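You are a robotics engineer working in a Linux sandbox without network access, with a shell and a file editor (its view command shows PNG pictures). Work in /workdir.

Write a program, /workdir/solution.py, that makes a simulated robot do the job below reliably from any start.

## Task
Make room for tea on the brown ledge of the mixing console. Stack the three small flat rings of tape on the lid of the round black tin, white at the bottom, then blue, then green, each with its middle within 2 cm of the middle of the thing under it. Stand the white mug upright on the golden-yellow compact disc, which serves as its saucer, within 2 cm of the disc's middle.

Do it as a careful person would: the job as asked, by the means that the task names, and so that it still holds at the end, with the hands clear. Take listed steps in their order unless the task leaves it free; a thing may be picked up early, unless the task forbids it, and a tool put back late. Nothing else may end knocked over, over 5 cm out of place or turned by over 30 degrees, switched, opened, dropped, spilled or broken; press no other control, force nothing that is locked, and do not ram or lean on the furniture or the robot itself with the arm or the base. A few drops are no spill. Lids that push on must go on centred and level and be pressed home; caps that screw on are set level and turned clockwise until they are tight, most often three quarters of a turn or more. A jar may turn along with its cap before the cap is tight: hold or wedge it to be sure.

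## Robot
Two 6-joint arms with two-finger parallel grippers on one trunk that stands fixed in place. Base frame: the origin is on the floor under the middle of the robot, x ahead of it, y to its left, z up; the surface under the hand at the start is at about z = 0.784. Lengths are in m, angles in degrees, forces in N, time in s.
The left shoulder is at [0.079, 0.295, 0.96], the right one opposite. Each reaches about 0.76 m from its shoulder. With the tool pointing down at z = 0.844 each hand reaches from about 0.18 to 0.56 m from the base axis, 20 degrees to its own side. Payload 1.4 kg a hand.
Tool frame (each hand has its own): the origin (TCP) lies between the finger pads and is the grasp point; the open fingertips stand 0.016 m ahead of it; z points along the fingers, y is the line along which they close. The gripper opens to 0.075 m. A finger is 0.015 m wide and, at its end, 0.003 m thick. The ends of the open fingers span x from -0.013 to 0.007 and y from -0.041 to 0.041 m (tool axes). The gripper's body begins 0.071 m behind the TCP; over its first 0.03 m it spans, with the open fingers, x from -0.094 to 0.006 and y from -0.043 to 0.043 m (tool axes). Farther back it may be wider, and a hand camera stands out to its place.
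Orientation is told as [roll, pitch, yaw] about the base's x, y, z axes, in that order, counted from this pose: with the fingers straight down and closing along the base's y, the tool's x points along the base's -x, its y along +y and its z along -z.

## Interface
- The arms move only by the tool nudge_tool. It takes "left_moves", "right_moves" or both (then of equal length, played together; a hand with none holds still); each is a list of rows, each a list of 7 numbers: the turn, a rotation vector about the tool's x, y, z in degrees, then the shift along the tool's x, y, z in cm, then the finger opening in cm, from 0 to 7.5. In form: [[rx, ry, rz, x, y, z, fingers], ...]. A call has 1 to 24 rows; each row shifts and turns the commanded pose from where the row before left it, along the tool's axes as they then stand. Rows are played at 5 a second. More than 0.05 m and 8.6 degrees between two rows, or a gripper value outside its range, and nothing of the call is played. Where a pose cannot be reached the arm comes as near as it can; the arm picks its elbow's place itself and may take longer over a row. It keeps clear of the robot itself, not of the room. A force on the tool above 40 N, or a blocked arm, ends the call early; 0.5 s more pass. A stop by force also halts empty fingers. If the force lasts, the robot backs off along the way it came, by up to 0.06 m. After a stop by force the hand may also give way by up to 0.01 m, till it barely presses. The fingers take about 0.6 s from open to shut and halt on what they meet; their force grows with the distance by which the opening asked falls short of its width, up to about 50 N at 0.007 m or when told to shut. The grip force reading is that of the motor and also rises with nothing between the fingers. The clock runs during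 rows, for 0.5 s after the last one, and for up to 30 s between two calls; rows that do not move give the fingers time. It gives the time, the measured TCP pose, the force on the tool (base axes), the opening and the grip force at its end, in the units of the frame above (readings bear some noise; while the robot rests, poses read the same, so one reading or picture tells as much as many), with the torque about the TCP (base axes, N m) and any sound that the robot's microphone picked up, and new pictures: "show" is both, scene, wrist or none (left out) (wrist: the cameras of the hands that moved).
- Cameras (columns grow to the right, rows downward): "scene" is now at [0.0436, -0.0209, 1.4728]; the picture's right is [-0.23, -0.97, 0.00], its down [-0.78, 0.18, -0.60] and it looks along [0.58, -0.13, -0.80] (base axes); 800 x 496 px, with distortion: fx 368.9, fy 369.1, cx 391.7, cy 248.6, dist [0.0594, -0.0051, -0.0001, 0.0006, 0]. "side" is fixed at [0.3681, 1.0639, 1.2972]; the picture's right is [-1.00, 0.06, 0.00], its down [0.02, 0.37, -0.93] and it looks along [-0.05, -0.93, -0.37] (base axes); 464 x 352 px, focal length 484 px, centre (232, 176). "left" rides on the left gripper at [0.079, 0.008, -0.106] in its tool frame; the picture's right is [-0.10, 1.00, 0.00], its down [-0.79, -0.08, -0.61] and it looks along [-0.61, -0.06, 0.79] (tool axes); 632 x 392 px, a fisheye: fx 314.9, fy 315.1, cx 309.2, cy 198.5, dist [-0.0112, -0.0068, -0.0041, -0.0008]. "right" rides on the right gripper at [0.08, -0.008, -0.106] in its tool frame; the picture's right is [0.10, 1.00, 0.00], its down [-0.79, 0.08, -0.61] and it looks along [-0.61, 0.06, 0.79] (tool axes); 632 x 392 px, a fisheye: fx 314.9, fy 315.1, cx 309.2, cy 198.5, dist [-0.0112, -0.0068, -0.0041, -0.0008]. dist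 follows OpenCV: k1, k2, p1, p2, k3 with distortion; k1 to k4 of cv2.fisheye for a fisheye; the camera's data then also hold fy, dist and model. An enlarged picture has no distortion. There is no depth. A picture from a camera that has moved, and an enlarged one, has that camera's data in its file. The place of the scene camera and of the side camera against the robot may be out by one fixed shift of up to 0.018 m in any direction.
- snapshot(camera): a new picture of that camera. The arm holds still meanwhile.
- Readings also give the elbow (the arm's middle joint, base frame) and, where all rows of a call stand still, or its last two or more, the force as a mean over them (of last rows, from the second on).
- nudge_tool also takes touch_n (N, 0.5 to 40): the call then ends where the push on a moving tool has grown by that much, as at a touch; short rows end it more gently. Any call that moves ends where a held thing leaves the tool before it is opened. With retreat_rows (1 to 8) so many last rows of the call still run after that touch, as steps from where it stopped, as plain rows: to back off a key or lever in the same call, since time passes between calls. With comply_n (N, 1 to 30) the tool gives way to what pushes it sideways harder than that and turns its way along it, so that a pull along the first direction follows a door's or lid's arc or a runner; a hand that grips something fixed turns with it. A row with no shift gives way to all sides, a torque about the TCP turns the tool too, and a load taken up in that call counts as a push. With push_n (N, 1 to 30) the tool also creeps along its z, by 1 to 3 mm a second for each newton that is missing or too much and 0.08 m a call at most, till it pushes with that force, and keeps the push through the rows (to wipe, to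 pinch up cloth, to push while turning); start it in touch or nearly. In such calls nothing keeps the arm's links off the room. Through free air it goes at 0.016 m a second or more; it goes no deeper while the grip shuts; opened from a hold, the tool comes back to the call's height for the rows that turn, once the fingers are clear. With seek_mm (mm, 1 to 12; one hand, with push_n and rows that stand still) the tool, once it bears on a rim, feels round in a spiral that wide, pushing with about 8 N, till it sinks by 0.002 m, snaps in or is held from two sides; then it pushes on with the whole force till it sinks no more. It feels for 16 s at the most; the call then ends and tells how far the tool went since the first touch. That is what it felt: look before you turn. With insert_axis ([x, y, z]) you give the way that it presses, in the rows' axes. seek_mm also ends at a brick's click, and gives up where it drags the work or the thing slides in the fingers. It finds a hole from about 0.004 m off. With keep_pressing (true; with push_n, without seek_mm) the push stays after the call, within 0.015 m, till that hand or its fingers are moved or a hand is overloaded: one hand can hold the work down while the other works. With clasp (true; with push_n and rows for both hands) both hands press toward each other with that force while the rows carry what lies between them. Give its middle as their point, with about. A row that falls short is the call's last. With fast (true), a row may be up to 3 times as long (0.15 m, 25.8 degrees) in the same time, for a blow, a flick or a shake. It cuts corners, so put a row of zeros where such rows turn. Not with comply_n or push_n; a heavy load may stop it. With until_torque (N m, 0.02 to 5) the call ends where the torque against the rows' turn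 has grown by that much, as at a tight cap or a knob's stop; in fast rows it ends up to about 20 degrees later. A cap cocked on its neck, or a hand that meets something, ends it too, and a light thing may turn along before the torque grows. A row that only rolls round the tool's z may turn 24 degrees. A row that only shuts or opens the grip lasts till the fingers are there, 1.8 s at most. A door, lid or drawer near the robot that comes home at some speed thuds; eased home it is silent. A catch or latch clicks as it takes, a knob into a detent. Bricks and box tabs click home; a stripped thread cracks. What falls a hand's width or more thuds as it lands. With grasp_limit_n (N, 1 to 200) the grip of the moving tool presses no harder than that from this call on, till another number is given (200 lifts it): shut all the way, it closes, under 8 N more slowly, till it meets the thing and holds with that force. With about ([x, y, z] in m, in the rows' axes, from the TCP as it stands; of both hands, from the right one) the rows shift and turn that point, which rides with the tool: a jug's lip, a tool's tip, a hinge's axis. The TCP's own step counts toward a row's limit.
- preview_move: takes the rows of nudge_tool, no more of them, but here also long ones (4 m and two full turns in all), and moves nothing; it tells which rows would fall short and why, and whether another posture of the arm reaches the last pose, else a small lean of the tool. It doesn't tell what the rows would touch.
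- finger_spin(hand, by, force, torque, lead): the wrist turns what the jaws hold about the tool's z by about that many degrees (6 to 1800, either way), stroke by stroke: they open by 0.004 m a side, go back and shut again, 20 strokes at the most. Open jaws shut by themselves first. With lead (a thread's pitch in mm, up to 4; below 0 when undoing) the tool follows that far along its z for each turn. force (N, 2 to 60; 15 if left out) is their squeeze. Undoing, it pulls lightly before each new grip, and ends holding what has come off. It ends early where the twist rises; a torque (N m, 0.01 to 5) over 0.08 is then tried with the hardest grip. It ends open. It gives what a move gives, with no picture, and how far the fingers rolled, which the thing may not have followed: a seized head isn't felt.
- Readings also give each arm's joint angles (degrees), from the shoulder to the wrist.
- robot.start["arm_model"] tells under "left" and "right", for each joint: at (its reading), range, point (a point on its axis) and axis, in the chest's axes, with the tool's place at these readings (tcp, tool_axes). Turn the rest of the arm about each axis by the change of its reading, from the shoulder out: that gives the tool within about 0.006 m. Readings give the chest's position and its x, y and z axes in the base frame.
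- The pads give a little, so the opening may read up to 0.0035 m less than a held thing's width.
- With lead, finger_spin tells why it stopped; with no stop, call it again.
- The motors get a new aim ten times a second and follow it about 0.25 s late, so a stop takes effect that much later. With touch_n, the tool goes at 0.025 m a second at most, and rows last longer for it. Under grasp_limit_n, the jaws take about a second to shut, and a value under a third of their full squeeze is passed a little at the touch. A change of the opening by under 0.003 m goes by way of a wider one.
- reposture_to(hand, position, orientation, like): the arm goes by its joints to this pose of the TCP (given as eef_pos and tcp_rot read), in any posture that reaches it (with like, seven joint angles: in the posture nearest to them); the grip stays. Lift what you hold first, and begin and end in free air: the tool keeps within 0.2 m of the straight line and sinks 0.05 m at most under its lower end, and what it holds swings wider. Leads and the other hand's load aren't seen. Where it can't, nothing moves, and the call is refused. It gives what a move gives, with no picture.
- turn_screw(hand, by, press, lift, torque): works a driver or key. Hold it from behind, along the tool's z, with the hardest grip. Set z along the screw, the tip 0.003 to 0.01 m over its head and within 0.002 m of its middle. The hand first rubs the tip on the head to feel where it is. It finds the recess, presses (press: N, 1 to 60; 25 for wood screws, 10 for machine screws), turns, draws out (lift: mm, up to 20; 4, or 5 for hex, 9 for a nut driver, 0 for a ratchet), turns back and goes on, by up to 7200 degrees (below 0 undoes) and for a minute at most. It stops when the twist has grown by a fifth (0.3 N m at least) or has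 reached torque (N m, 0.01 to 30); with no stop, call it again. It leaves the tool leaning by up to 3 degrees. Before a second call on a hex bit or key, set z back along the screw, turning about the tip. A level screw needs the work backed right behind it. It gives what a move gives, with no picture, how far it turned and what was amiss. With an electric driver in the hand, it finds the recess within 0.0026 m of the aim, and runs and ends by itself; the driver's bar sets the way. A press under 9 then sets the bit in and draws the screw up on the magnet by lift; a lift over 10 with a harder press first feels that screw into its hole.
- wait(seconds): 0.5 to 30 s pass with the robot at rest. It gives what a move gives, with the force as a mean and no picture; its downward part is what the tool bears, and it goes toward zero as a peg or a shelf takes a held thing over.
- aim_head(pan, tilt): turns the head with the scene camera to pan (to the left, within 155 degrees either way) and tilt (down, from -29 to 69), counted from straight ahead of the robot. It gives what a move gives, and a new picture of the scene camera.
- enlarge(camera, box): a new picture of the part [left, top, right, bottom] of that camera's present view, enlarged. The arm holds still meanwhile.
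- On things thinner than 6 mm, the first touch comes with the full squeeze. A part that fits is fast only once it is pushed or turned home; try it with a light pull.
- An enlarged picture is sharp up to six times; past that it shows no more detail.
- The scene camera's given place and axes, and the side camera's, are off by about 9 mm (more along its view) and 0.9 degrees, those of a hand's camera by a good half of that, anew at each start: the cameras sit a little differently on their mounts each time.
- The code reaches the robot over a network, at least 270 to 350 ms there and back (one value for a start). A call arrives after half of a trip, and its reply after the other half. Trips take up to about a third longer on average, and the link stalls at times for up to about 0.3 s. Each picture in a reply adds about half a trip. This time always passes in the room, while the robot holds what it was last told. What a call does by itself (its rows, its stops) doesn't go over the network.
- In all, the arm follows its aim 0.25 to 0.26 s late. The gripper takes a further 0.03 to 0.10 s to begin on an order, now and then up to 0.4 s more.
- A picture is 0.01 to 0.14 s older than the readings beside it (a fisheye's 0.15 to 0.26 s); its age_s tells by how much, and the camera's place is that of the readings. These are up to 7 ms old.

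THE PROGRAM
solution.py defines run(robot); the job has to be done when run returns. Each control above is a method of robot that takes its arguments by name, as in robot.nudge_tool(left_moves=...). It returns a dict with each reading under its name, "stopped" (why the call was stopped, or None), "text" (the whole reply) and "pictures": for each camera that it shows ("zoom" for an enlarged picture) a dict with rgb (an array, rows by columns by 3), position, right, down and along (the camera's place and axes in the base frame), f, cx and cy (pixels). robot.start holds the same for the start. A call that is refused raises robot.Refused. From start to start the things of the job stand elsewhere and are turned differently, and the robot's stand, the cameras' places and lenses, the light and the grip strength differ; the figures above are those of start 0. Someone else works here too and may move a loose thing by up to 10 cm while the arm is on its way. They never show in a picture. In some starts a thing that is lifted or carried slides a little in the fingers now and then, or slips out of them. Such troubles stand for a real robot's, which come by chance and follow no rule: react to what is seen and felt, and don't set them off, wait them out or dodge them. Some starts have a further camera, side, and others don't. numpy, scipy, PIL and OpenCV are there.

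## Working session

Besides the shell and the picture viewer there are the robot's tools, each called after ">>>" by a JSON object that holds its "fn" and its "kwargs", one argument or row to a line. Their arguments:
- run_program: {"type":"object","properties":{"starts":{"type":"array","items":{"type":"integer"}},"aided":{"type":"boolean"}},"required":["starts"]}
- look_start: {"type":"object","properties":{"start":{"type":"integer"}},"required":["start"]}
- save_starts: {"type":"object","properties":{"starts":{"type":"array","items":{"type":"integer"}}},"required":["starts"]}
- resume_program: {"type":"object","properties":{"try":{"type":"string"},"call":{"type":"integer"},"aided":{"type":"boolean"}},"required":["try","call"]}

Start 0 reads:
clock: 0.0
left_eef_pos: [0.3253, 0.2219, 1.0022]
left_tcp_rot: [-0.4, 0.0, -0.1]
left_ft_force: [0.3, 1.0, 0.1]
left_ft_torque: [-0.01, 0.01, -0.02]
left_opening: 0.075
left_grasp_force: 0.1
left_joint angles: [14.0, 10.3, 0.0, 88.3, 81.3, 89.6, 13.9]
left_elbow: [0.1249, 0.2841, 1.22]
right_eef_pos: [0.2615, -0.0807, 1.0132]
right_tcp_rot: [0.0, -0.4, 0.1]
right_ft_force: [-0.5, 0.2, -0.6]
right_ft_torque: [0.03, 0.01, 0.0]
right_opening: 0.075
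right_grasp_force: 0.1
right_joint angles: [41.9, 12.7, 0.0, 82.8, 84.2, 90.3, 41.8]
right_elbow: [0.118, -0.2482, 1.2179]
chest position: [-0.0001, 0.0001, 0.96]
chest axes: [[1.0, -0.0002, 0.0], [0.0002, 1.0, 0.0], [0.0, 0.0, 1.0]]
head pan, tilt: [-13.1, 53.5]
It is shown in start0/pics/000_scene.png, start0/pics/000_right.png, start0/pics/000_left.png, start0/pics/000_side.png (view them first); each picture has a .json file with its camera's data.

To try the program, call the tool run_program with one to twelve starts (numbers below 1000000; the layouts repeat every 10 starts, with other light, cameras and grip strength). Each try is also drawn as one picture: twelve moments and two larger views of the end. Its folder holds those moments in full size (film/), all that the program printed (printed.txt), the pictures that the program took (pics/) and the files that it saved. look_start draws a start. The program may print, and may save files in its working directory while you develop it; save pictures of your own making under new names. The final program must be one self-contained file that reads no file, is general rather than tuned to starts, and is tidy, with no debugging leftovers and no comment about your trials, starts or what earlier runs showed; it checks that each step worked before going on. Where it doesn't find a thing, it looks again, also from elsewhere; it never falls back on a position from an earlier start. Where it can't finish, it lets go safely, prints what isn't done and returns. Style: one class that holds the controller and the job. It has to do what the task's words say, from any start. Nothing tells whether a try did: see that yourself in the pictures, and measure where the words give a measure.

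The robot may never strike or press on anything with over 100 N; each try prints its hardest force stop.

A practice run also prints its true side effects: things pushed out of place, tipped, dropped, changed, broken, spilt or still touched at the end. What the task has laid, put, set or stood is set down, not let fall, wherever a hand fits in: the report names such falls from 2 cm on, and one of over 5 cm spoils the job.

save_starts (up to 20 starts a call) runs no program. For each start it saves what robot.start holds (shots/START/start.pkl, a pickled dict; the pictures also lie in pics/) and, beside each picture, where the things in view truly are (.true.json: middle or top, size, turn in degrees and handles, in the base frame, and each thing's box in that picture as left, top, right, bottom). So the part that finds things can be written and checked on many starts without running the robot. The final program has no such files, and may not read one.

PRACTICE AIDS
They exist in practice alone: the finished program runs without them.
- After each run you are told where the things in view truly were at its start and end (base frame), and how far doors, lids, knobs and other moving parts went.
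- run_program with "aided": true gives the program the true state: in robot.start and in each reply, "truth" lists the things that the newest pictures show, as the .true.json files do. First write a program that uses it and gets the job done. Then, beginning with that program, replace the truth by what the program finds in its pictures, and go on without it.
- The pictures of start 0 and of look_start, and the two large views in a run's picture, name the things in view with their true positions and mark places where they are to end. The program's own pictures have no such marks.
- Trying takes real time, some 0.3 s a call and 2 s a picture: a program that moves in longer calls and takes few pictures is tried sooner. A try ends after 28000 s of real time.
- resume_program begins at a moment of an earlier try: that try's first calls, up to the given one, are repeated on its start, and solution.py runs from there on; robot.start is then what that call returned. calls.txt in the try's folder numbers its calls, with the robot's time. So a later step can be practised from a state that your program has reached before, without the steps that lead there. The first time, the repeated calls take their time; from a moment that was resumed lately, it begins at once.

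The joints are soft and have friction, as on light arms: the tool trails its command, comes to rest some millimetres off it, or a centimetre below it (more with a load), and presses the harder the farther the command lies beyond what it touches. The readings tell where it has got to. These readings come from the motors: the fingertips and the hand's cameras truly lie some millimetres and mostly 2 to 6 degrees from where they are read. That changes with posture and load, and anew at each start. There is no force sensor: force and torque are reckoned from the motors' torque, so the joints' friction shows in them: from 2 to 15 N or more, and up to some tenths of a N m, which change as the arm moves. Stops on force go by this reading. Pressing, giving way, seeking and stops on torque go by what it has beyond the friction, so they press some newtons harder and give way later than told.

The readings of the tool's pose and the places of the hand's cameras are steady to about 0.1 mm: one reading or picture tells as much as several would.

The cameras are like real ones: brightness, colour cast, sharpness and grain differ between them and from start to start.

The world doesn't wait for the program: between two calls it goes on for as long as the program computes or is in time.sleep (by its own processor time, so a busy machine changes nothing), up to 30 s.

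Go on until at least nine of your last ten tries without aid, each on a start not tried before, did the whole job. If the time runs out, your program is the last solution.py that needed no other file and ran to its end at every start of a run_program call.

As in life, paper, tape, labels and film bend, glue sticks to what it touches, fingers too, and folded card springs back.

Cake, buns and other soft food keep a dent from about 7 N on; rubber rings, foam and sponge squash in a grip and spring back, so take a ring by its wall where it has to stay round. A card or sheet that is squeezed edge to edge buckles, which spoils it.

```bash
cd /workdir; ls -laR . | head -50; cat start0/pics/*.json; nproc; python3 -c "import cv2, scipy, numpy; print(cv2.__version__, scipy.__version__, numpy.__version__)"; python3 --version
```

```text
.:
total 16
drwxr-xr-x  4 agent agent 4096 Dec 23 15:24 .
drwxr-xr-x 22 root  root  4096 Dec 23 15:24 ..
drwxr-xr-x  2 agent agent 4096 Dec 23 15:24 pics
drwxr-xr-x  3 agent agent 4096 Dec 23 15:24 start0

./pics:
total 8
drwxr-xr-x 2 agent agent 4096 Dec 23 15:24 .
drwxr-xr-x 4 agent agent 4096 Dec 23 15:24 ..

./start0:
total 12
drwxr-xr-x 3 agent agent 4096 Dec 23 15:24 .
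drwxr-xr-x 4 agent agent 4096 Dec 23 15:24 ..
drwxr-xr-x 2 agent agent 4096 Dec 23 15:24 pics

./start0/pics:
total 1448
drwxr-xr-x 2 agent agent   4096 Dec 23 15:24 .
drwxr-xr-x 3 agent agent   4096 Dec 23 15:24 ..
-rw-r--r-- 1 agent agent    276 Jan  1  1970 000_left.json
-rw-r--r-- 1 agent agent 346728 Jan  1  1970 000_left.png
-rw-r--r-- 1 agent agent    274 Jan  1  1970 000_right.json
-rw-r--r-- 1 agent agent 349920 Jan  1  1970 000_right.png
-rw-r--r-- 1 agent agent    277 Jan  1  1970 000_scene.json
-rw-r--r-- 1 agent agent 513971 Jan  1  1970 000_scene.png
-rw-r--r-- 1 agent agent    198 Jan  1  1970 000_side.json
-rw-r--r-- 1 agent agent 239108 Jan  1  1970 000_side.png
{"position": [0.246, 0.2309, 1.1088], "right": [0.0981, 0.9951, -0.0077], "down": [0.7867, -0.0728, 0.6131], "along": [0.6095, -0.0662, -0.79], "f": 314.9, "cx": 309.2, "cy": 198.5, "fy": 315.1, "dist": [-0.0112, -0.0068, -0.0041, -0.0008], "model": "fisheye", "age_s": 0.157}{"position": [0.1815, -0.0889, 1.1195], "right": [-0.1, 0.9949, -0.0016], "down": [0.7813, 0.0795, 0.619], "along": [0.616, 0.0606, -0.7853], "f": 314.9, "cx": 309.2, "cy": 198.5, "fy": 315.1, "dist": [-0.0112, -0.0068, -0.0041, -0.0008], "model": "fisheye", "age_s": 0.191}{"position": [0.0436, -0.0209, 1.4728], "right": [-0.2265, -0.974, 0.0], "down": [-0.7827, 0.182, -0.5952], "along": [0.5797, -0.1348, -0.8036], "f": 368.9, "cx": 391.7, "cy": 248.6, "fy": 369.1, "dist": [0.0594, -0.0051, -0.0001, 0.0006, 0], "model": "radial", "age_s": 0.034}{"position": [0.3681, 1.0639, 1.2972], "right": [-0.9983, 0.0577, 0.0], "down": [0.0211, 0.3652, -0.9307], "along": [-0.0537, -0.9291, -0.3658], "f": 483.6, "cx": 232.0, "cy": 176.0, "age_s": 0.098}2
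4.12.0 1.16.1 2.3.5
Python 3.13.15
```

View /workdir/start0/pics/000_scene.png

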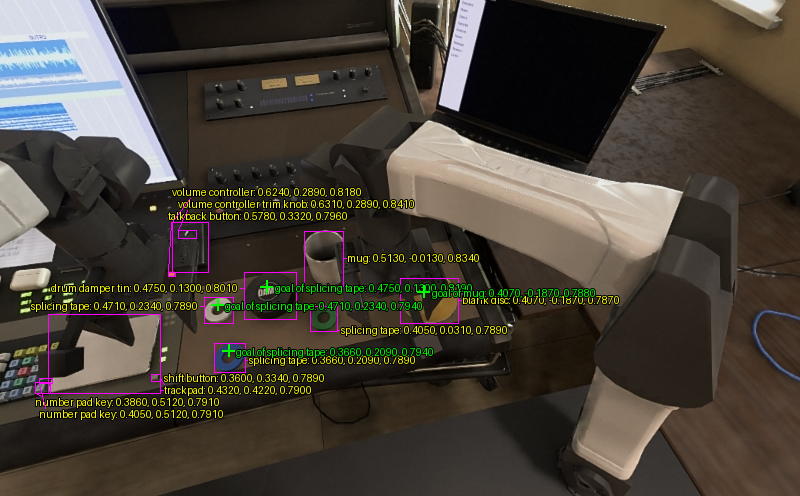

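View /workdir/start0/pics/000_right.png

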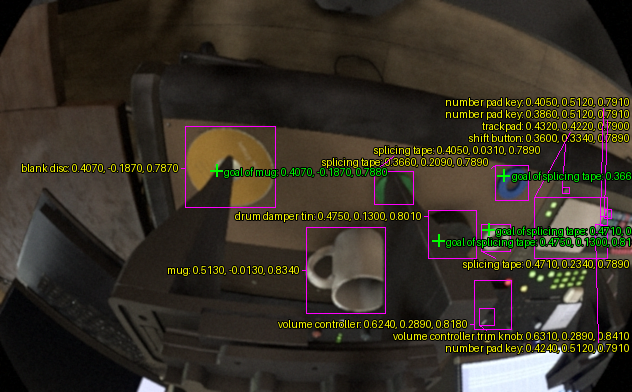

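View /workdir/start0/pics/000_left.png

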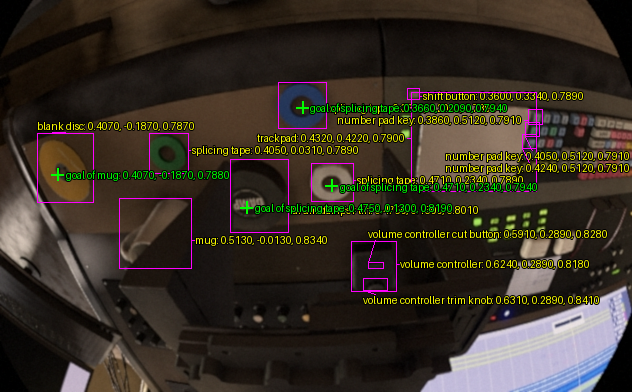

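View /workdir/start0/pics/000_side.png

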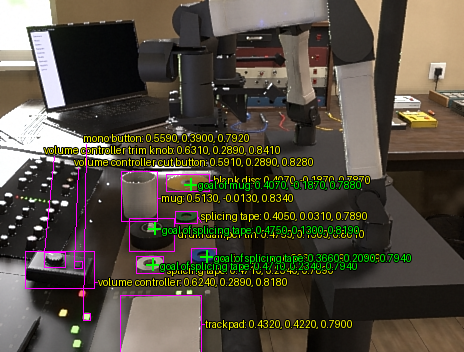

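>>> {"fn": "save_starts", "kwargs": {
  "starts": [0,1,2,3,4,5,6,7,8,9,10,11,12,13,14,15,16,17,18,19]
}}

```text
shots/0: start.pkl, pics/000_scene.true.json, pics/000_right.true.json, pics/000_left.true.json, pics/000_side.true.json
shots/1: start.pkl, pics/000_scene.true.json, pics/000_right.true.json, pics/000_left.true.json, pics/000_side.true.json
shots/2: start.pkl, pics/000_scene.true.json, pics/000_right.true.json, pics/000_left.true.json, pics/000_side.true.json
shots/3: start.pkl, pics/000_scene.true.json, pics/000_right.true.json, pics/000_left.true.json, pics/000_side.true.json
shots/4: start.pkl, pics/000_scene.true.json, pics/000_right.true.json, pics/000_left.true.json, pics/000_side.true.json
shots/5: start.pkl, pics/000_scene.true.json, pics/000_right.true.json, pics/000_left.true.json, pics/000_side.true.json
shots/6: start.pkl, pics/000_scene.true.json, pics/000_right.true.json, pics/000_left.true.json, pics/000_side.true.json
shots/7: start.pkl, pics/000_scene.true.json, pics/000_right.true.json, pics/000_left.true.json, pics/000_side.true.json
shots/8: start.pkl, pics/000_scene.true.json, pics/000_right.true.json, pics/000_left.true.json, pics/000_side.true.json
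shots/9: start.pkl, pics/000_scene.true.json, pics/000_right.true.json, pics/000_left.true.json, pics/000_side.true.json
shots/10: start.pkl, pics/000_scene.true.json, pics/000_right.true.json, pics/000_left.true.json, pics/000_side.true.json
shots/11: start.pkl, pics/000_scene.true.json, pics/000_right.true.json, pics/000_left.true.json, pics/000_side.true.json
shots/12: start.pkl, pics/000_scene.true.json, pics/000_right.true.json, pics/000_left.true.json, pics/000_side.true.json
shots/13: start.pkl, pics/000_scene.true.json, pics/000_right.true.json, pics/000_left.true.json, pics/000_side.true.json
shots/14: start.pkl, pics/000_scene.true.json, pics/000_right.true.json, pics/000_left.true.json, pics/000_side.true.json
shots/15: start.pkl, pics/000_scene.true.json, pics/000_right.true.json, pics/000_left.true.json, pics/000_side.true.json
shots/16: start.pkl, pics/000_scene.true.json, pics/000_right.true.json, pics/000_left.true.json, pics/000_side.true.json
shots/17: start.pkl, pics/000_scene.true.json, pics/000_right.true.json, pics/000_left.true.json, pics/000_side.true.json
shots/18: start.pkl, pics/000_scene.true.json, pics/000_right.true.json, pics/000_left.true.json, pics/000_side.true.json
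shots/19: start.pkl, pics/000_scene.true.json, pics/000_right.true.json, pics/000_left.true.json, pics/000_side.true.json
```

```bash
cd /workdir; ls shots/0 shots/0/pics; cat shots/0/pics/000_scene.true.json; python3 -c "
import pickle
d=pickle.load(open('shots/0/start.pkl','rb'))
for k,v in d.items():
    if k=='pictures':
        for c,p in v.items(): print(c,{a:(b if a!='rgb' else b.shape) for a,b in p.items()})
    else: print(k,repr(v))
"
```

```text
shots/0:
pics
start.pkl

shots/0/pics:
000_left.json
000_left.png
000_left.true.json
000_right.json
000_right.png
000_right.true.json
000_scene.json
000_scene.png
000_scene.true.json
000_side.json
000_side.png
000_side.true.json
{"time_s": 0.0, "things": [{"name": "splicing tape", "centre": [0.471, 0.234, 0.789], "size": [0.051, 0.052, 0.007], "yaw": -42.0, "tilt": 0, "foot_top_z": [0.786, 0.793], "box": [204, 297, 233, 323]}, {"name": "drum damper tin", "centre": [0.475, 0.13, 0.801], "size": [0.094, 0.094, 0.03], "yaw": -90.0, "tilt": 0, "foot_top_z": [0.786, 0.816], "box": [244, 272, 296, 319]}, {"name": "splicing tape", "centre": [0.366, 0.209, 0.789], "size": [0.051, 0.052, 0.007], "yaw": 131.0, "tilt": 0, "foot_top_z": [0.786, 0.793], "box": [214, 343, 245, 372]}, {"name": "splicing tape", "centre": [0.405, 0.031, 0.789], "size": [0.051, 0.052, 0.007], "yaw": -65.0, "tilt": 0, "foot_top_z": [0.786, 0.793], "box": [310, 306, 337, 331]}, {"name": "mug", "centre": [0.513, -0.013, 0.834], "size": [0.116, 0.078, 0.095], "yaw": -90.0, "tilt": 1, "foot_top_z": [0.785, 0.883], "handles": [[0.513, -0.066, 0.841]], "box": [304, 231, 343, 286]}, {"name": "blank disc", "centre": [0.407, -0.187, 0.787], "size": [0.119, 0.119, 0.001], "yaw": 31.0, "tilt": 0, "foot_top_z": [0.786, 0.787], "box": [400, 278, 458, 323]}, {"name":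 "shift button", "centre": [0.36, 0.334, 0.789], "handles": [[0.36, 0.334, 0.791]], "moves": "slides", "axis": [0.0, 0.0, -1.0], "now": -0.0, "shut_open": [0.0, 0.002], "box": [151, 374, 160, 381]}, {"name": "trackpad", "centre": [0.432, 0.422, 0.79], "size": [0.156, 0.118, 0.007], "yaw": -91.0, "tilt": 0, "foot_top_z": [0.786, 0.793], "box": [48, 314, 160, 393]}, {"name": "volume controller cut button", "centre": [0.591, 0.289, 0.828], "handles": [[0.591, 0.289, 0.83]], "moves": "slides", "axis": [0.2, 0.0, -0.98], "now": -0.0, "shut_open": [0.0, 0.002]}, {"name": "talkback button", "centre": [0.578, 0.332, 0.796], "handles": [[0.578, 0.332, 0.798]], "moves": "slides", "axis": [0.2, 0.0, -0.98], "now": -0.0, "shut_open": [0.0, 0.002], "box": [168, 272, 175, 276]}, {"name": "volume controller trim knob", "centre": [0.631, 0.289, 0.841], "handles": [[0.631, 0.289, 0.845]], "moves": "turns", "axis": [0.2, 0.0, -0.98], "pivot": [0.633, 0.289, 0.835], "now": 162.0, "shut_open": [0.0, 270.0], "box": [178, 230, 196, 238]}, {"name": "volume controller", "centre": [0.624, 0.289, 0.818], "size": [0.064, 0.105, 0.03], "yaw": -90.0, "tilt": 12, "foot_top_z": [0.793, 0.843], "box": [172, 222, 208, 272]}, {"name": "mono button", "centre": [0.559, 0.39, 0.792], "handles": [[0.559, 0.39, 0.794]], "moves": "slides", "axis": [0.2, 0.0, -0.98], "now": -0.0, "shut_open": [0.0, 0.002]}, {"name": "number pad key", "centre": [0.386, 0.512, 0.791], "handles": [[0.386, 0.512, 0.795]], "moves": "slides", "axis": [0.0, 0.0, -1.0], "now": -0.0, "shut_open": [0.0, 0.002], "box": [35, 382, 50, 393]}, {"name": "number pad key", "centre": [0.405, 0.512, 0.791], "handles": [[0.405, 0.512, 0.795]], "moves": "slides", "axis": [0.0, 0.0, -1.0], "now": -0.0, "shut_open": [0.0, 0.002], "box": [39, 378, 52,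 383]}, {"name": "number pad key", "centre": [0.424, 0.512, 0.791], "handles": [[0.424, 0.512, 0.795]], "moves": "slides", "axis": [0.0, 0.0, -1.0], "now": -0.0, "shut_open": [0.0, 0.002]}]}stopped None
text 'clock: 0.0\nleft_eef_pos: [0.3253, 0.2219, 1.0022]\nleft_tcp_rot: [-0.4, 0.0, -0.1]\nleft_ft_force: [0.3, 1.0, 0.1]\nleft_ft_torque: [-0.01, 0.01, -0.02]\nleft_opening: 0.075\nleft_grasp_force: 0.1\nleft_joint angles: [14.0, 10.3, 0.0, 88.3, 81.3, 89.6, 13.9]\nleft_elbow: [0.1249, 0.2841, 1.22]\nright_eef_pos: [0.2615, -0.0807, 1.0132]\nright_tcp_rot: [0.0, -0.4, 0.1]\nright_ft_force: [-0.5, 0.2, -0.6]\nright_ft_torque: [0.03, 0.01, 0.0]\nright_opening: 0.075\nright_grasp_force: 0.1\nright_joint angles: [41.9, 12.7, 0.0, 82.8, 84.2, 90.3, 41.8]\nright_elbow: [0.118, -0.2482, 1.2179]\nchest position: [-0.0001, 0.0001, 0.96]\nchest axes: [[1.0, -0.0002, 0.0], [0.0002, 1.0, 0.0], [0.0, 0.0, 1.0]]\nhead pan, tilt: [-13.1, 53.5]'
clock 0.0
left_eef_pos [0.3253, 0.2219, 1.0022]
left_tcp_rot [-0.4, 0.0, -0.1]
left_ft_force [0.3, 1.0, 0.1]
left_ft_torque [-0.01, 0.01, -0.02]
left_opening 0.075
left_grasp_force 0.1
left_joint angles [14.0, 10.3, 0.0, 88.3, 81.3, 89.6, 13.9]
left_elbow [0.1249, 0.2841, 1.22]
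right_eef_pos [0.2615, -0.0807, 1.0132]
right_tcp_rot [0.0, -0.4, 0.1]
right_ft_force [-0.5, 0.2, -0.6]
right_ft_torque [0.03, 0.01, 0.0]
right_opening 0.075
right_grasp_force 0.1
right_joint angles [41.9, 12.7, 0.0, 82.8, 84.2, 90.3, 41.8]
right_elbow [0.118, -0.2482, 1.2179]
chest position [-0.0001, 0.0001, 0.96]
chest axes [[1.0, -0.0002, 0.0], [0.0002, 1.0, 0.0], [0.0, 0.0, 1.0]]
head pan, tilt [-13.1, 53.5]
scene {'position': array([ 0.0436, -0.0209,  1.4728]), 'right': array([-0.2265, -0.974 ,  0.    ]), 'down': array([-0.7827,  0.182 , -0.5952]), 'along': array([ 0.5797, -0.1348, -0.8036]), 'f': 368.9, 'cx': 391.7, 'cy': 248.6, 'fy': 369.1, 'dist': array([ 0.0594, -0.0051, -0.0001,  0.0006,  0.    ]), 'model': 'radial', 'age_s': 0.034, 'rgb': (496, 800, 3)}
right {'position': array([ 0.1815, -0.0889,  1.1195]), 'right': array([-0.1   ,  0.9949, -0.0016]), 'down': array([0.7813, 0.0795, 0.619 ]), 'along': array([ 0.616 ,  0.0606, -0.7853]), 'f': 314.9, 'cx': 309.2, 'cy': 198.5, 'fy': 315.1, 'dist': array([-0.0112, -0.0068, -0.0041, -0.0008]), 'model': 'fisheye', 'age_s': 0.191, 'rgb': (392, 632, 3)}
left {'position': array([0.246 , 0.2309, 1.1088]), 'right': array([ 0.0981,  0.9951, -0.0077]), 'down': array([ 0.7867, -0.0728,  0.6131]), 'along': array([ 0.6095, -0.0662, -0.79  ]), 'f': 314.9, 'cx': 309.2, 'cy': 198.5, 'fy': 315.1, 'dist': array([-0.0112, -0.0068, -0.0041, -0.0008]), 'model': 'fisheye', 'age_s': 0.157, 'rgb': (392, 632, 3)}
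side {'position': array([0.3681, 1.0639, 1.2972]), 'right': array([-0.9983,  0.0577,  0.    ]), 'down': array([ 0.0211,  0.3652, -0.9307]), 'along': array([-0.0537, -0.9291, -0.3658]), 'f': 483.6, 'cx': 232.0, 'cy': 176.0, 'age_s': 0.098, 'rgb': (352, 464, 3)}
arm_model {'left': {'at': [13.96, 10.33, 0.0, 88.27, 81.33, 89.61, 13.91], 'range': [[-148.0, 173.0], [-88.0, 118.0], [0.0, 0.0], [2.0, 175.0], [-88.0, 88.0], [2.0, 178.0], [-118.0, 118.0]], 'point': [[0.06, 0.3, -0.0409], [0.0794, 0.2952, 0.0], [0.0794, 0.2952, 0.0], [0.1253, 0.2837, 0.2597], [0.3691, 0.2231, 0.2824], [0.4076, 0.2136, 0.2085], [0.3692, 0.2229, 0.1731]], 'axis': [[0.0, 0.0, -1.0], [0.2412, 0.9705, 0.0], [0.0, 0.0, 0.0], [0.2412, 0.9705, 0.0], [0.2412, 0.9705, 0.0], [0.9705, -0.2412, 0.0013], [0.0004, 0.0068, 1.0]], 'slides': [False, False, False, False, False, False, False], 'tcp': [0.3252, 0.222, 0.0421], 'tool_axes': [[-1.0, 0.0009, 0.0004], [0.0009, 1.0, -0.0068], [-0.0004, -0.0068, -1.0]]}, 'right': {'at': [41.9, 12.69, 0.0, 82.79, 84.16, 90.27, 41.77], 'range': [[-148.0, 173.0], [-88.0, 118.0], [0.0, 0.0], [2.0, 175.0], [-88.0, 88.0], [2.0, 178.0], [-118.0, 118.0]], 'point': [[0.06, -0.3, -0.0409], [0.0749, -0.2866, 0.0], [0.0749, -0.2866, 0.0], [0.118, -0.2479, 0.2575], [0.3038, -0.0812, 0.2939], [0.3336, -0.0545, 0.2201], [0.3045, -0.0809, 0.1846]], 'axis': [[0.0, 0.0, 1.0], [-0.6679, 0.7443, 0.0], [0.0, 0.0, 0.0], [-0.6679, 0.7443, 0.0], [-0.6679, 0.7443, 0.0], [-0.7443, -0.6679, -0.0062], [0.0077, 0.0006, -1.0]], 'slides': [False, False, False, False, False, False, False], 'tcp': [0.2615, -0.0809, 0.0532], 'tool_axes': [[-1.0, -0.0023, -0.0077], [-0.0023, 1.0, 0.0006], [0.0077, 0.0006, -1.0]]}}
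```

```bash
cd /workdir; cat > tr.py <<'E'
import json,glob,pickle,sys
def truth(s):
    out={}
    for f in glob.glob(f'shots/{s}/pics/*.true.json'):
        for t in json.load(open(f))['things']:
            out[(t['name'],tuple(t['centre']))]=t
    return list(out.values())
if __name__=='__main__':
  for s in range(20):
    d=pickle.load(open(f'shots/{s}/start.pkl','rb'))
    print('---',s,list(d['pictures']),d['left_eef_pos'],d['right_eef_pos'],d['head pan, tilt'],d['chest position'])
    for t in sorted(truth(s),key=lambda t:t['name']):
        if 'size' in t: print('   ',t['name'],t['centre'],t['size'],t['yaw'],t['foot_top_z'],t.get('handles',''))
E
python3 tr.py
```

```text
--- 0 ['scene', 'right', 'left', 'side'] [0.3253, 0.2219, 1.0022] [0.2615, -0.0807, 1.0132] [-13.1, 53.5] [-0.0001, 0.0001, 0.96]
    blank disc [0.407, -0.187, 0.787] [0.119, 0.119, 0.001] 31.0 [0.786, 0.787] 
    drum damper tin [0.475, 0.13, 0.801] [0.094, 0.094, 0.03] -90.0 [0.786, 0.816] 
    mug [0.513, -0.013, 0.834] [0.116, 0.078, 0.095] -90.0 [0.785, 0.883] [[0.513, -0.066, 0.841]]
    splicing tape [0.471, 0.234, 0.789] [0.051, 0.052, 0.007] -42.0 [0.786, 0.793] 
    splicing tape [0.366, 0.209, 0.789] [0.051, 0.052, 0.007] 131.0 [0.786, 0.793] 
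    splicing tape [0.405, 0.031, 0.789] [0.051, 0.052, 0.007] -65.0 [0.786, 0.793] 
    trackpad [0.432, 0.422, 0.79] [0.156, 0.118, 0.007] -91.0 [0.786, 0.793] 
    volume controller [0.624, 0.289, 0.818] [0.064, 0.105, 0.03] -90.0 [0.793, 0.843] 
--- 1 ['scene', 'right', 'left', 'side'] [0.2909, 0.4142, 0.967] [0.2706, -0.1944, 1.0272] [-28.9, 64.9] [-0.0, 0.0001, 0.9598]
    blank disc [0.39, -0.309, 0.787] [0.119, 0.119, 0.001] -90.0 [0.786, 0.787] 
    drum damper tin [0.424, -0.079, 0.801] [0.094, 0.094, 0.03] 90.0 [0.786, 0.816] 
    mug [0.433, -0.198, 0.833] [0.116, 0.078, 0.095] -90.0 [0.786, 0.881] [[0.433, -0.252, 0.841]]
    splicing tape [0.395, 0.127, 0.789] [0.051, 0.052, 0.007] 119.0 [0.786, 0.793] 
    splicing tape [0.349, 0.031, 0.789] [0.051, 0.052, 0.007] 19.0 [0.786, 0.793] 
    splicing tape [0.317, -0.094, 0.789] [0.051, 0.052, 0.007] 11.0 [0.786, 0.793] 
--- 2 ['scene', 'right', 'left', 'side'] [0.2514, 0.4785, 1.0314] [0.31, -0.1202, 0.9726] [-15.0, 52.2] [0.0, 0.0, 0.96]
    blank disc [0.401, -0.208, 0.787] [0.119, 0.119, 0.001] 28.0 [0.786, 0.787] 
    drum damper tin [0.475, 0.097, 0.801] [0.094, 0.094, 0.03] -90.0 [0.786, 0.816] 
    mug [0.515, -0.029, 0.834] [0.116, 0.078, 0.095] -90.0 [0.785, 0.883] [[0.514, -0.082, 0.841]]
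    splicing tape [0.465, 0.193, 0.789] [0.051, 0.052, 0.007] 70.0 [0.786, 0.793] 
    splicing tape [0.373, 0.151, 0.789] [0.051, 0.052, 0.007] -72.0 [0.786, 0.793] 
    splicing tape [0.39, -0.028, 0.789] [0.051, 0.052, 0.007] 147.0 [0.786, 0.793] 
--- 3 ['scene', 'right', 'left', 'side'] [0.2635, 0.4646, 0.9715] [0.3002, -0.1435, 0.9723] [-14.8, 59.6] [0.0001, 0.0001, 0.9599]
    blank disc [0.49, -0.189, 0.787] [0.119, 0.119, 0.001] -90.0 [0.786, 0.787] 
    drum damper tin [0.547, 0.048, 0.801] [0.094, 0.094, 0.03] 86.0 [0.786, 0.817] 
    mug [0.562, -0.087, 0.834] [0.116, 0.078, 0.095] -90.0 [0.785, 0.882] [[0.562, -0.14, 0.841]]
    splicing tape [0.542, 0.182, 0.789] [0.051, 0.052, 0.007] 55.0 [0.786, 0.793] 
    splicing tape [0.447, 0.124, 0.789] [0.051, 0.052, 0.007] 5.0 [0.786, 0.793] 
    splicing tape [0.42, -0.077, 0.789] [0.051, 0.052, 0.007] 115.0 [0.786, 0.793] 
--- 4 ['scene', 'right', 'left', 'side'] [0.2596, 0.4681, 0.9706] [0.3194, -0.1016, 0.973] [-7.8, 64.9] [-0.0002, -0.0001, 0.9601]
    blank disc [0.379, -0.263, 0.787] [0.119, 0.119, 0.001] -168.0 [0.786, 0.787] 
    drum damper tin [0.427, 0.03, 0.801] [0.094, 0.094, 0.03] 90.0 [0.786, 0.816] 
    mug [0.42, -0.118, 0.833] [0.116, 0.078, 0.095] -90.0 [0.786, 0.881] [[0.42, -0.172, 0.841]]
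    splicing tape [0.424, 0.228, 0.789] [0.051, 0.052, 0.007] -179.0 [0.786, 0.793] 
    splicing tape [0.355, 0.141, 0.789] [0.051, 0.052, 0.007] 22.0 [0.786, 0.793] 
    splicing tape [0.333, 0.023, 0.789] [0.051, 0.052, 0.007] -5.0 [0.786, 0.793] 
--- 5 ['scene', 'right', 'left', 'side'] [0.2795, 0.4373, 1.011] [0.3005, -0.1455, 0.9727] [-11.5, 53.4] [0.0001, -0.0001, 0.96]
    blank disc [0.44, -0.241, 0.787] [0.119, 0.119, 0.001] -90.0 [0.786, 0.787] 
    drum damper tin [0.428, -0.011, 0.801] [0.094, 0.094, 0.03] -85.0 [0.786, 0.816] 
    mug [0.521, -0.182, 0.835] [0.116, 0.078, 0.095] -90.0 [0.785, 0.885] [[0.521, -0.236, 0.842]]
    splicing tape [0.489, 0.135, 0.789] [0.051, 0.052, 0.007] -58.0 [0.786, 0.793] 
    splicing tape [0.371, 0.109, 0.789] [0.051, 0.052, 0.007] 82.0 [0.786, 0.793] 
    splicing tape [0.398, -0.129, 0.789] [0.051, 0.052, 0.007] -70.0 [0.786, 0.793] 
--- 6 ['scene', 'right', 'left', 'side'] [0.2366, 0.4921, 1.0296] [0.3123, -0.1099, 0.9726] [-14.3, 63.6] [-0.0001, 0.0, 0.9599]
    blank disc [0.421, -0.155, 0.787] [0.119, 0.119, 0.001] -90.0 [0.786, 0.787] 
    drum damper tin [0.455, 0.095, 0.802] [0.094, 0.094, 0.03] -90.0 [0.786, 0.819] 
    mug [0.329, -0.075, 0.833] [0.116, 0.078, 0.095] -90.0 [0.786, 0.881] [[0.329, -0.129, 0.841]]
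    splicing tape [0.461, 0.235, 0.789] [0.051, 0.052, 0.007] -158.0 [0.786, 0.793] 
    splicing tape [0.327, 0.191, 0.789] [0.051, 0.052, 0.007] -123.0 [0.786, 0.793] 
    splicing tape [0.332, 0.052, 0.789] [0.051, 0.052, 0.007] -127.0 [0.786, 0.793] 
--- 7 ['scene', 'right', 'left', 'side'] [0.268, 0.4588, 0.9716] [0.2951, -0.1551, 0.9726] [11.9, 68.2] [-0.0001, -0.0001, 0.96]
    blank disc [0.44, -0.249, 0.787] [0.119, 0.119, 0.001] -90.0 [0.786, 0.787] 
    drum damper tin [0.505, -0.018, 0.802] [0.094, 0.094, 0.03] -144.0 [0.785, 0.819] 
    mug [0.394, -0.126, 0.833] [0.116, 0.078, 0.095] -90.0 [0.786, 0.881] [[0.394, -0.18, 0.841]]
    splicing tape [0.445, 0.202, 0.789] [0.051, 0.052, 0.007] -149.0 [0.786, 0.793] 
    splicing tape [0.421, 0.108, 0.789] [0.051, 0.052, 0.007] 63.0 [0.786, 0.793] 
    splicing tape [0.368, 0.002, 0.789] [0.051, 0.052, 0.007] -27.0 [0.786, 0.793] 
--- 8 ['scene', 'right', 'left', 'side'] [0.2409, 0.4914, 0.9712] [0.3186, -0.0949, 0.9728] [0.7, 56.8] [-0.0, -0.0, 0.96]
    blank disc [0.406, -0.216, 0.787] [0.119, 0.119, 0.001] 114.0 [0.786, 0.787] 
    drum damper tin [0.504, 0.095, 0.802] [0.094, 0.094, 0.03] -90.0 [0.786, 0.818] 
    mug [0.447, -0.113, 0.833] [0.116, 0.078, 0.095] -90.0 [0.786, 0.881] [[0.447, -0.167, 0.841]]
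    splicing tape [0.497, 0.261, 0.789] [0.051, 0.052, 0.007] -163.0 [0.786, 0.793] 
    splicing tape [0.42, 0.222, 0.789] [0.051, 0.052, 0.007] -167.0 [0.786, 0.793] 
    splicing tape [0.39, 0.089, 0.789] [0.051, 0.052, 0.007] -96.0 [0.786, 0.793] 
--- 9 ['scene', 'right', 'left', 'side'] [0.3259, 0.2245, 0.9718] [0.3158, -0.1069, 0.9731] [-11.9, 51.6] [-0.0001, -0.0001, 0.9599]
    blank disc [0.47, -0.183, 0.787] [0.119, 0.119, 0.001] 87.0 [0.786, 0.787] 
    drum damper tin [0.532, 0.09, 0.801] [0.094, 0.094, 0.03] 15.0 [0.786, 0.816] 
    mug [0.43, -0.052, 0.833] [0.116, 0.078, 0.095] -90.0 [0.786, 0.881] [[0.43, -0.106, 0.841]]
    splicing tape [0.525, 0.224, 0.789] [0.051, 0.052, 0.007] 150.0 [0.786, 0.793] 
    splicing tape [0.411, 0.189, 0.79] [0.051, 0.052, 0.007] 172.0 [0.786, 0.795] 
    splicing tape [0.427, 0.054, 0.789] [0.051, 0.052, 0.007] 177.0 [0.786, 0.793] 
    trackpad [0.482, 0.372, 0.79] [0.156, 0.118, 0.007] -91.0 [0.786, 0.793] 
--- 10 ['scene', 'right', 'left', 'side'] [0.3426, 0.1964, 0.9725] [0.2663, -0.0556, 0.9732] [-4.4, 52.7] [0.0002, 0.0, 0.9599]
    blank disc [0.407, -0.187, 0.787] [0.119, 0.119, 0.001] 31.0 [0.786, 0.787] 
    drum damper tin [0.475, 0.13, 0.801] [0.094, 0.094, 0.03] -90.0 [0.786, 0.816] 
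    mug [0.513, -0.013, 0.834] [0.116, 0.078, 0.095] -90.0 [0.785, 0.883] [[0.513, -0.066, 0.841]]
    splicing tape [0.471, 0.234, 0.789] [0.051, 0.052, 0.007] -42.0 [0.786, 0.793] 
    splicing tape [0.366, 0.209, 0.789] [0.051, 0.052, 0.007] 131.0 [0.786, 0.793] 
    splicing tape [0.405, 0.031, 0.789] [0.051, 0.052, 0.007] -65.0 [0.786, 0.793] 
    trackpad [0.432, 0.422, 0.79] [0.156, 0.118, 0.007] -91.0 [0.786, 0.793] 
    volume controller [0.624, 0.289, 0.818] [0.064, 0.105, 0.03] -90.0 [0.793, 0.843] 
--- 11 ['scene', 'right', 'left', 'side'] [0.293, 0.4155, 1.0016] [0.3284, -0.2159, 0.9721] [-22.6, 56.1] [0.0001, 0.0001, 0.9598]
    blank disc [0.39, -0.309, 0.787] [0.119, 0.119, 0.001] -90.0 [0.786, 0.787] 
    drum damper tin [0.424, -0.079, 0.801] [0.094, 0.094, 0.03] 90.0 [0.786, 0.816] 
    mug [0.433, -0.198, 0.833] [0.116, 0.078, 0.095] -90.0 [0.786, 0.881] [[0.433, -0.252, 0.841]]
    splicing tape [0.395, 0.127, 0.789] [0.051, 0.052, 0.007] 119.0 [0.786, 0.793] 
    splicing tape [0.349, 0.031, 0.789] [0.051, 0.052, 0.007] 19.0 [0.786, 0.793] 
    splicing tape [0.317, -0.094, 0.789] [0.051, 0.052, 0.007] 11.0 [0.786, 0.793] 
--- 12 ['scene', 'right', 'left', 'side'] [0.2512, 0.4776, 1.0018] [0.3163, -0.1073, 0.9729] [-3.4, 66.1] [0.0002, 0.0, 0.9601]
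    blank disc [0.401, -0.208, 0.787] [0.119, 0.119, 0.001] 28.0 [0.786, 0.787] 
    drum damper tin [0.475, 0.097, 0.801] [0.094, 0.094, 0.03] -90.0 [0.786, 0.816] 
    mug [0.515, -0.029, 0.834] [0.116, 0.078, 0.095] -90.0 [0.785, 0.883] [[0.514, -0.082, 0.841]]
    splicing tape [0.465, 0.193, 0.789] [0.051, 0.052, 0.007] 70.0 [0.786, 0.793] 
    splicing tape [0.373, 0.151, 0.789] [0.051, 0.052, 0.007] -72.0 [0.786, 0.793] 
    splicing tape [0.39, -0.028, 0.789] [0.051, 0.052, 0.007] 147.0 [0.786, 0.793] 
--- 13 ['scene', 'right', 'left', 'side'] [0.2631, 0.4658, 0.9716] [0.3129, -0.1125, 0.973] [18.5, 59.8] [-0.0001, 0.0001, 0.96]
    blank disc [0.49, -0.189, 0.787] [0.119, 0.119, 0.001] -90.0 [0.786, 0.787] 
    drum damper tin [0.547, 0.048, 0.801] [0.094, 0.094, 0.03] 86.0 [0.786, 0.817] 
    mug [0.562, -0.087, 0.834] [0.116, 0.078, 0.095] -90.0 [0.785, 0.882] [[0.562, -0.14, 0.841]]
    splicing tape [0.542, 0.182, 0.789] [0.051, 0.052, 0.007] 55.0 [0.786, 0.793] 
    splicing tape [0.447, 0.124, 0.789] [0.051, 0.052, 0.007] 5.0 [0.786, 0.793] 
    splicing tape [0.42, -0.077, 0.789] [0.051, 0.052, 0.007] 115.0 [0.786, 0.793] 
--- 14 ['scene', 'right', 'left', 'side'] [0.2593, 0.4676, 0.9708] [0.3018, -0.1413, 0.9725] [9.8, 65.7] [-0.0, 0.0, 0.96]
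    blank disc [0.379, -0.263, 0.787] [0.119, 0.119, 0.001] -168.0 [0.786, 0.787] 
    drum damper tin [0.427, 0.03, 0.801] [0.094, 0.094, 0.03] 90.0 [0.786, 0.816] 
    mug [0.42, -0.118, 0.833] [0.116, 0.078, 0.095] -90.0 [0.786, 0.881] [[0.42, -0.172, 0.841]]
    splicing tape [0.424, 0.228, 0.789] [0.051, 0.052, 0.007] -179.0 [0.786, 0.793] 
    splicing tape [0.355, 0.141, 0.789] [0.051, 0.052, 0.007] 22.0 [0.786, 0.793] 
    splicing tape [0.333, 0.023, 0.789] [0.051, 0.052, 0.007] -5.0 [0.786, 0.793] 
--- 15 ['scene', 'right', 'left', 'side'] [0.279, 0.4371, 0.9707] [0.3436, -0.1959, 0.9729] [3.7, 48.4] [0.0001, 0.0001, 0.96]
    blank disc [0.44, -0.241, 0.787] [0.119, 0.119, 0.001] -90.0 [0.786, 0.787] 
    drum damper tin [0.428, -0.011, 0.801] [0.094, 0.094, 0.03] -85.0 [0.786, 0.816] 
    mug [0.521, -0.182, 0.835] [0.116, 0.078, 0.095] -90.0 [0.785, 0.885] [[0.521, -0.236, 0.842]]
    splicing tape [0.489, 0.135, 0.789] [0.051, 0.052, 0.007] -58.0 [0.786, 0.793] 
    splicing tape [0.371, 0.109, 0.789] [0.051, 0.052, 0.007] 82.0 [0.786, 0.793] 
    splicing tape [0.398, -0.129, 0.789] [0.051, 0.052, 0.007] -70.0 [0.786, 0.793] 
--- 16 ['scene', 'right', 'left', 'side'] [0.2369, 0.4943, 0.9715] [0.3169, -0.0962, 0.9723] [19.7, 65.0] [-0.0002, 0.0, 0.9599]
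    blank disc [0.421, -0.155, 0.787] [0.119, 0.119, 0.001] -90.0 [0.786, 0.787] 
    drum damper tin [0.455, 0.095, 0.802] [0.094, 0.094, 0.03] -90.0 [0.786, 0.819] 
    mug [0.329, -0.075, 0.833] [0.116, 0.078, 0.095] -90.0 [0.786, 0.881] [[0.329, -0.129, 0.841]]
    splicing tape [0.461, 0.235, 0.789] [0.051, 0.052, 0.007] -158.0 [0.786, 0.793] 
    splicing tape [0.327, 0.191, 0.789] [0.051, 0.052, 0.007] -123.0 [0.786, 0.793] 
    splicing tape [0.332, 0.052, 0.789] [0.051, 0.052, 0.007] -127.0 [0.786, 0.793] 
--- 17 ['scene', 'right', 'left', 'side'] [0.2658, 0.4557, 1.0144] [0.2991, -0.1493, 0.9723] [-14.7, 55.9] [0.0002, 0.0001, 0.9601]
    blank disc [0.44, -0.249, 0.787] [0.119, 0.119, 0.001] -90.0 [0.786, 0.787] 
    drum damper tin [0.505, -0.018, 0.802] [0.094, 0.094, 0.03] -144.0 [0.785, 0.819] 
    mug [0.394, -0.126, 0.833] [0.116, 0.078, 0.095] -90.0 [0.786, 0.881] [[0.394, -0.18, 0.841]]
    splicing tape [0.445, 0.202, 0.789] [0.051, 0.052, 0.007] -149.0 [0.786, 0.793] 
    splicing tape [0.421, 0.108, 0.789] [0.051, 0.052, 0.007] 63.0 [0.786, 0.793] 
    splicing tape [0.368, 0.002, 0.789] [0.051, 0.052, 0.007] -27.0 [0.786, 0.793] 
--- 18 ['scene', 'right', 'left', 'side'] [0.2401, 0.4901, 0.9714] [0.3146, -0.1066, 0.9728] [10.6, 63.7] [0.0001, -0.0001, 0.96]
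    blank disc [0.406, -0.216, 0.787] [0.119, 0.119, 0.001] 114.0 [0.786, 0.787] 
    drum damper tin [0.504, 0.095, 0.802] [0.094, 0.094, 0.03] -90.0 [0.786, 0.818] 
    mug [0.447, -0.113, 0.833] [0.116, 0.078, 0.095] -90.0 [0.786, 0.881] [[0.447, -0.167, 0.841]]
    splicing tape [0.497, 0.261, 0.789] [0.051, 0.052, 0.007] -163.0 [0.786, 0.793] 
    splicing tape [0.42, 0.222, 0.789] [0.051, 0.052, 0.007] -167.0 [0.786, 0.793] 
    splicing tape [0.39, 0.089, 0.789] [0.051, 0.052, 0.007] -96.0 [0.786, 0.793] 
--- 19 ['scene', 'right', 'left', 'side'] [0.2435, 0.4894, 0.9716] [0.2675, -0.0576, 0.973] [-13.7, 67.9] [0.0001, 0.0001, 0.9602]
    blank disc [0.47, -0.183, 0.787] [0.119, 0.119, 0.001] 87.0 [0.786, 0.787] 
    drum damper tin [0.532, 0.09, 0.801] [0.094, 0.094, 0.03] 15.0 [0.786, 0.816] 
    mug [0.43, -0.052, 0.833] [0.116, 0.078, 0.095] -90.0 [0.786, 0.881] [[0.43, -0.106, 0.841]]
    splicing tape [0.525, 0.224, 0.789] [0.051, 0.052, 0.007] 150.0 [0.786, 0.793] 
    splicing tape [0.411, 0.189, 0.79] [0.051, 0.052, 0.007] 172.0 [0.786, 0.795] 
    splicing tape [0.427, 0.054, 0.789] [0.051, 0.052, 0.007] 177.0 [0.786, 0.793] 
```

```bash
cd /workdir; python3 -c "
import pickle,numpy as np
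from PIL import Image
for name,rng in (('a',range(0,6)),('b',range(6,12))):
  ims=[pickle.load(open(f'shots/{s}/start.pkl','rb'))['pictures']['scene']['rgb'] for s in rng]
  print([i.shape for i in ims])
  H=max(i.shape[0] for i in ims);W=max(i.shape[1] for i in ims)
  M=np.zeros((3*H,2*W,3),np.uint8)
  for k,i in enumerate(ims): M[k//2*H:k//2*H+i.shape[0],k%2*W:k%2*W+i.shape[1]]=i
  Image.fromarray(M).save(f'pics/m_{name}.png')
"
```

```text
[(496, 800, 3), (496, 800, 3), (496, 800, 3), (496, 800, 3), (496, 800, 3), (496, 800, 3)]
[(496, 800, 3), (496, 800, 3), (496, 800, 3), (496, 800, 3), (496, 800, 3), (496, 800, 3)]
```

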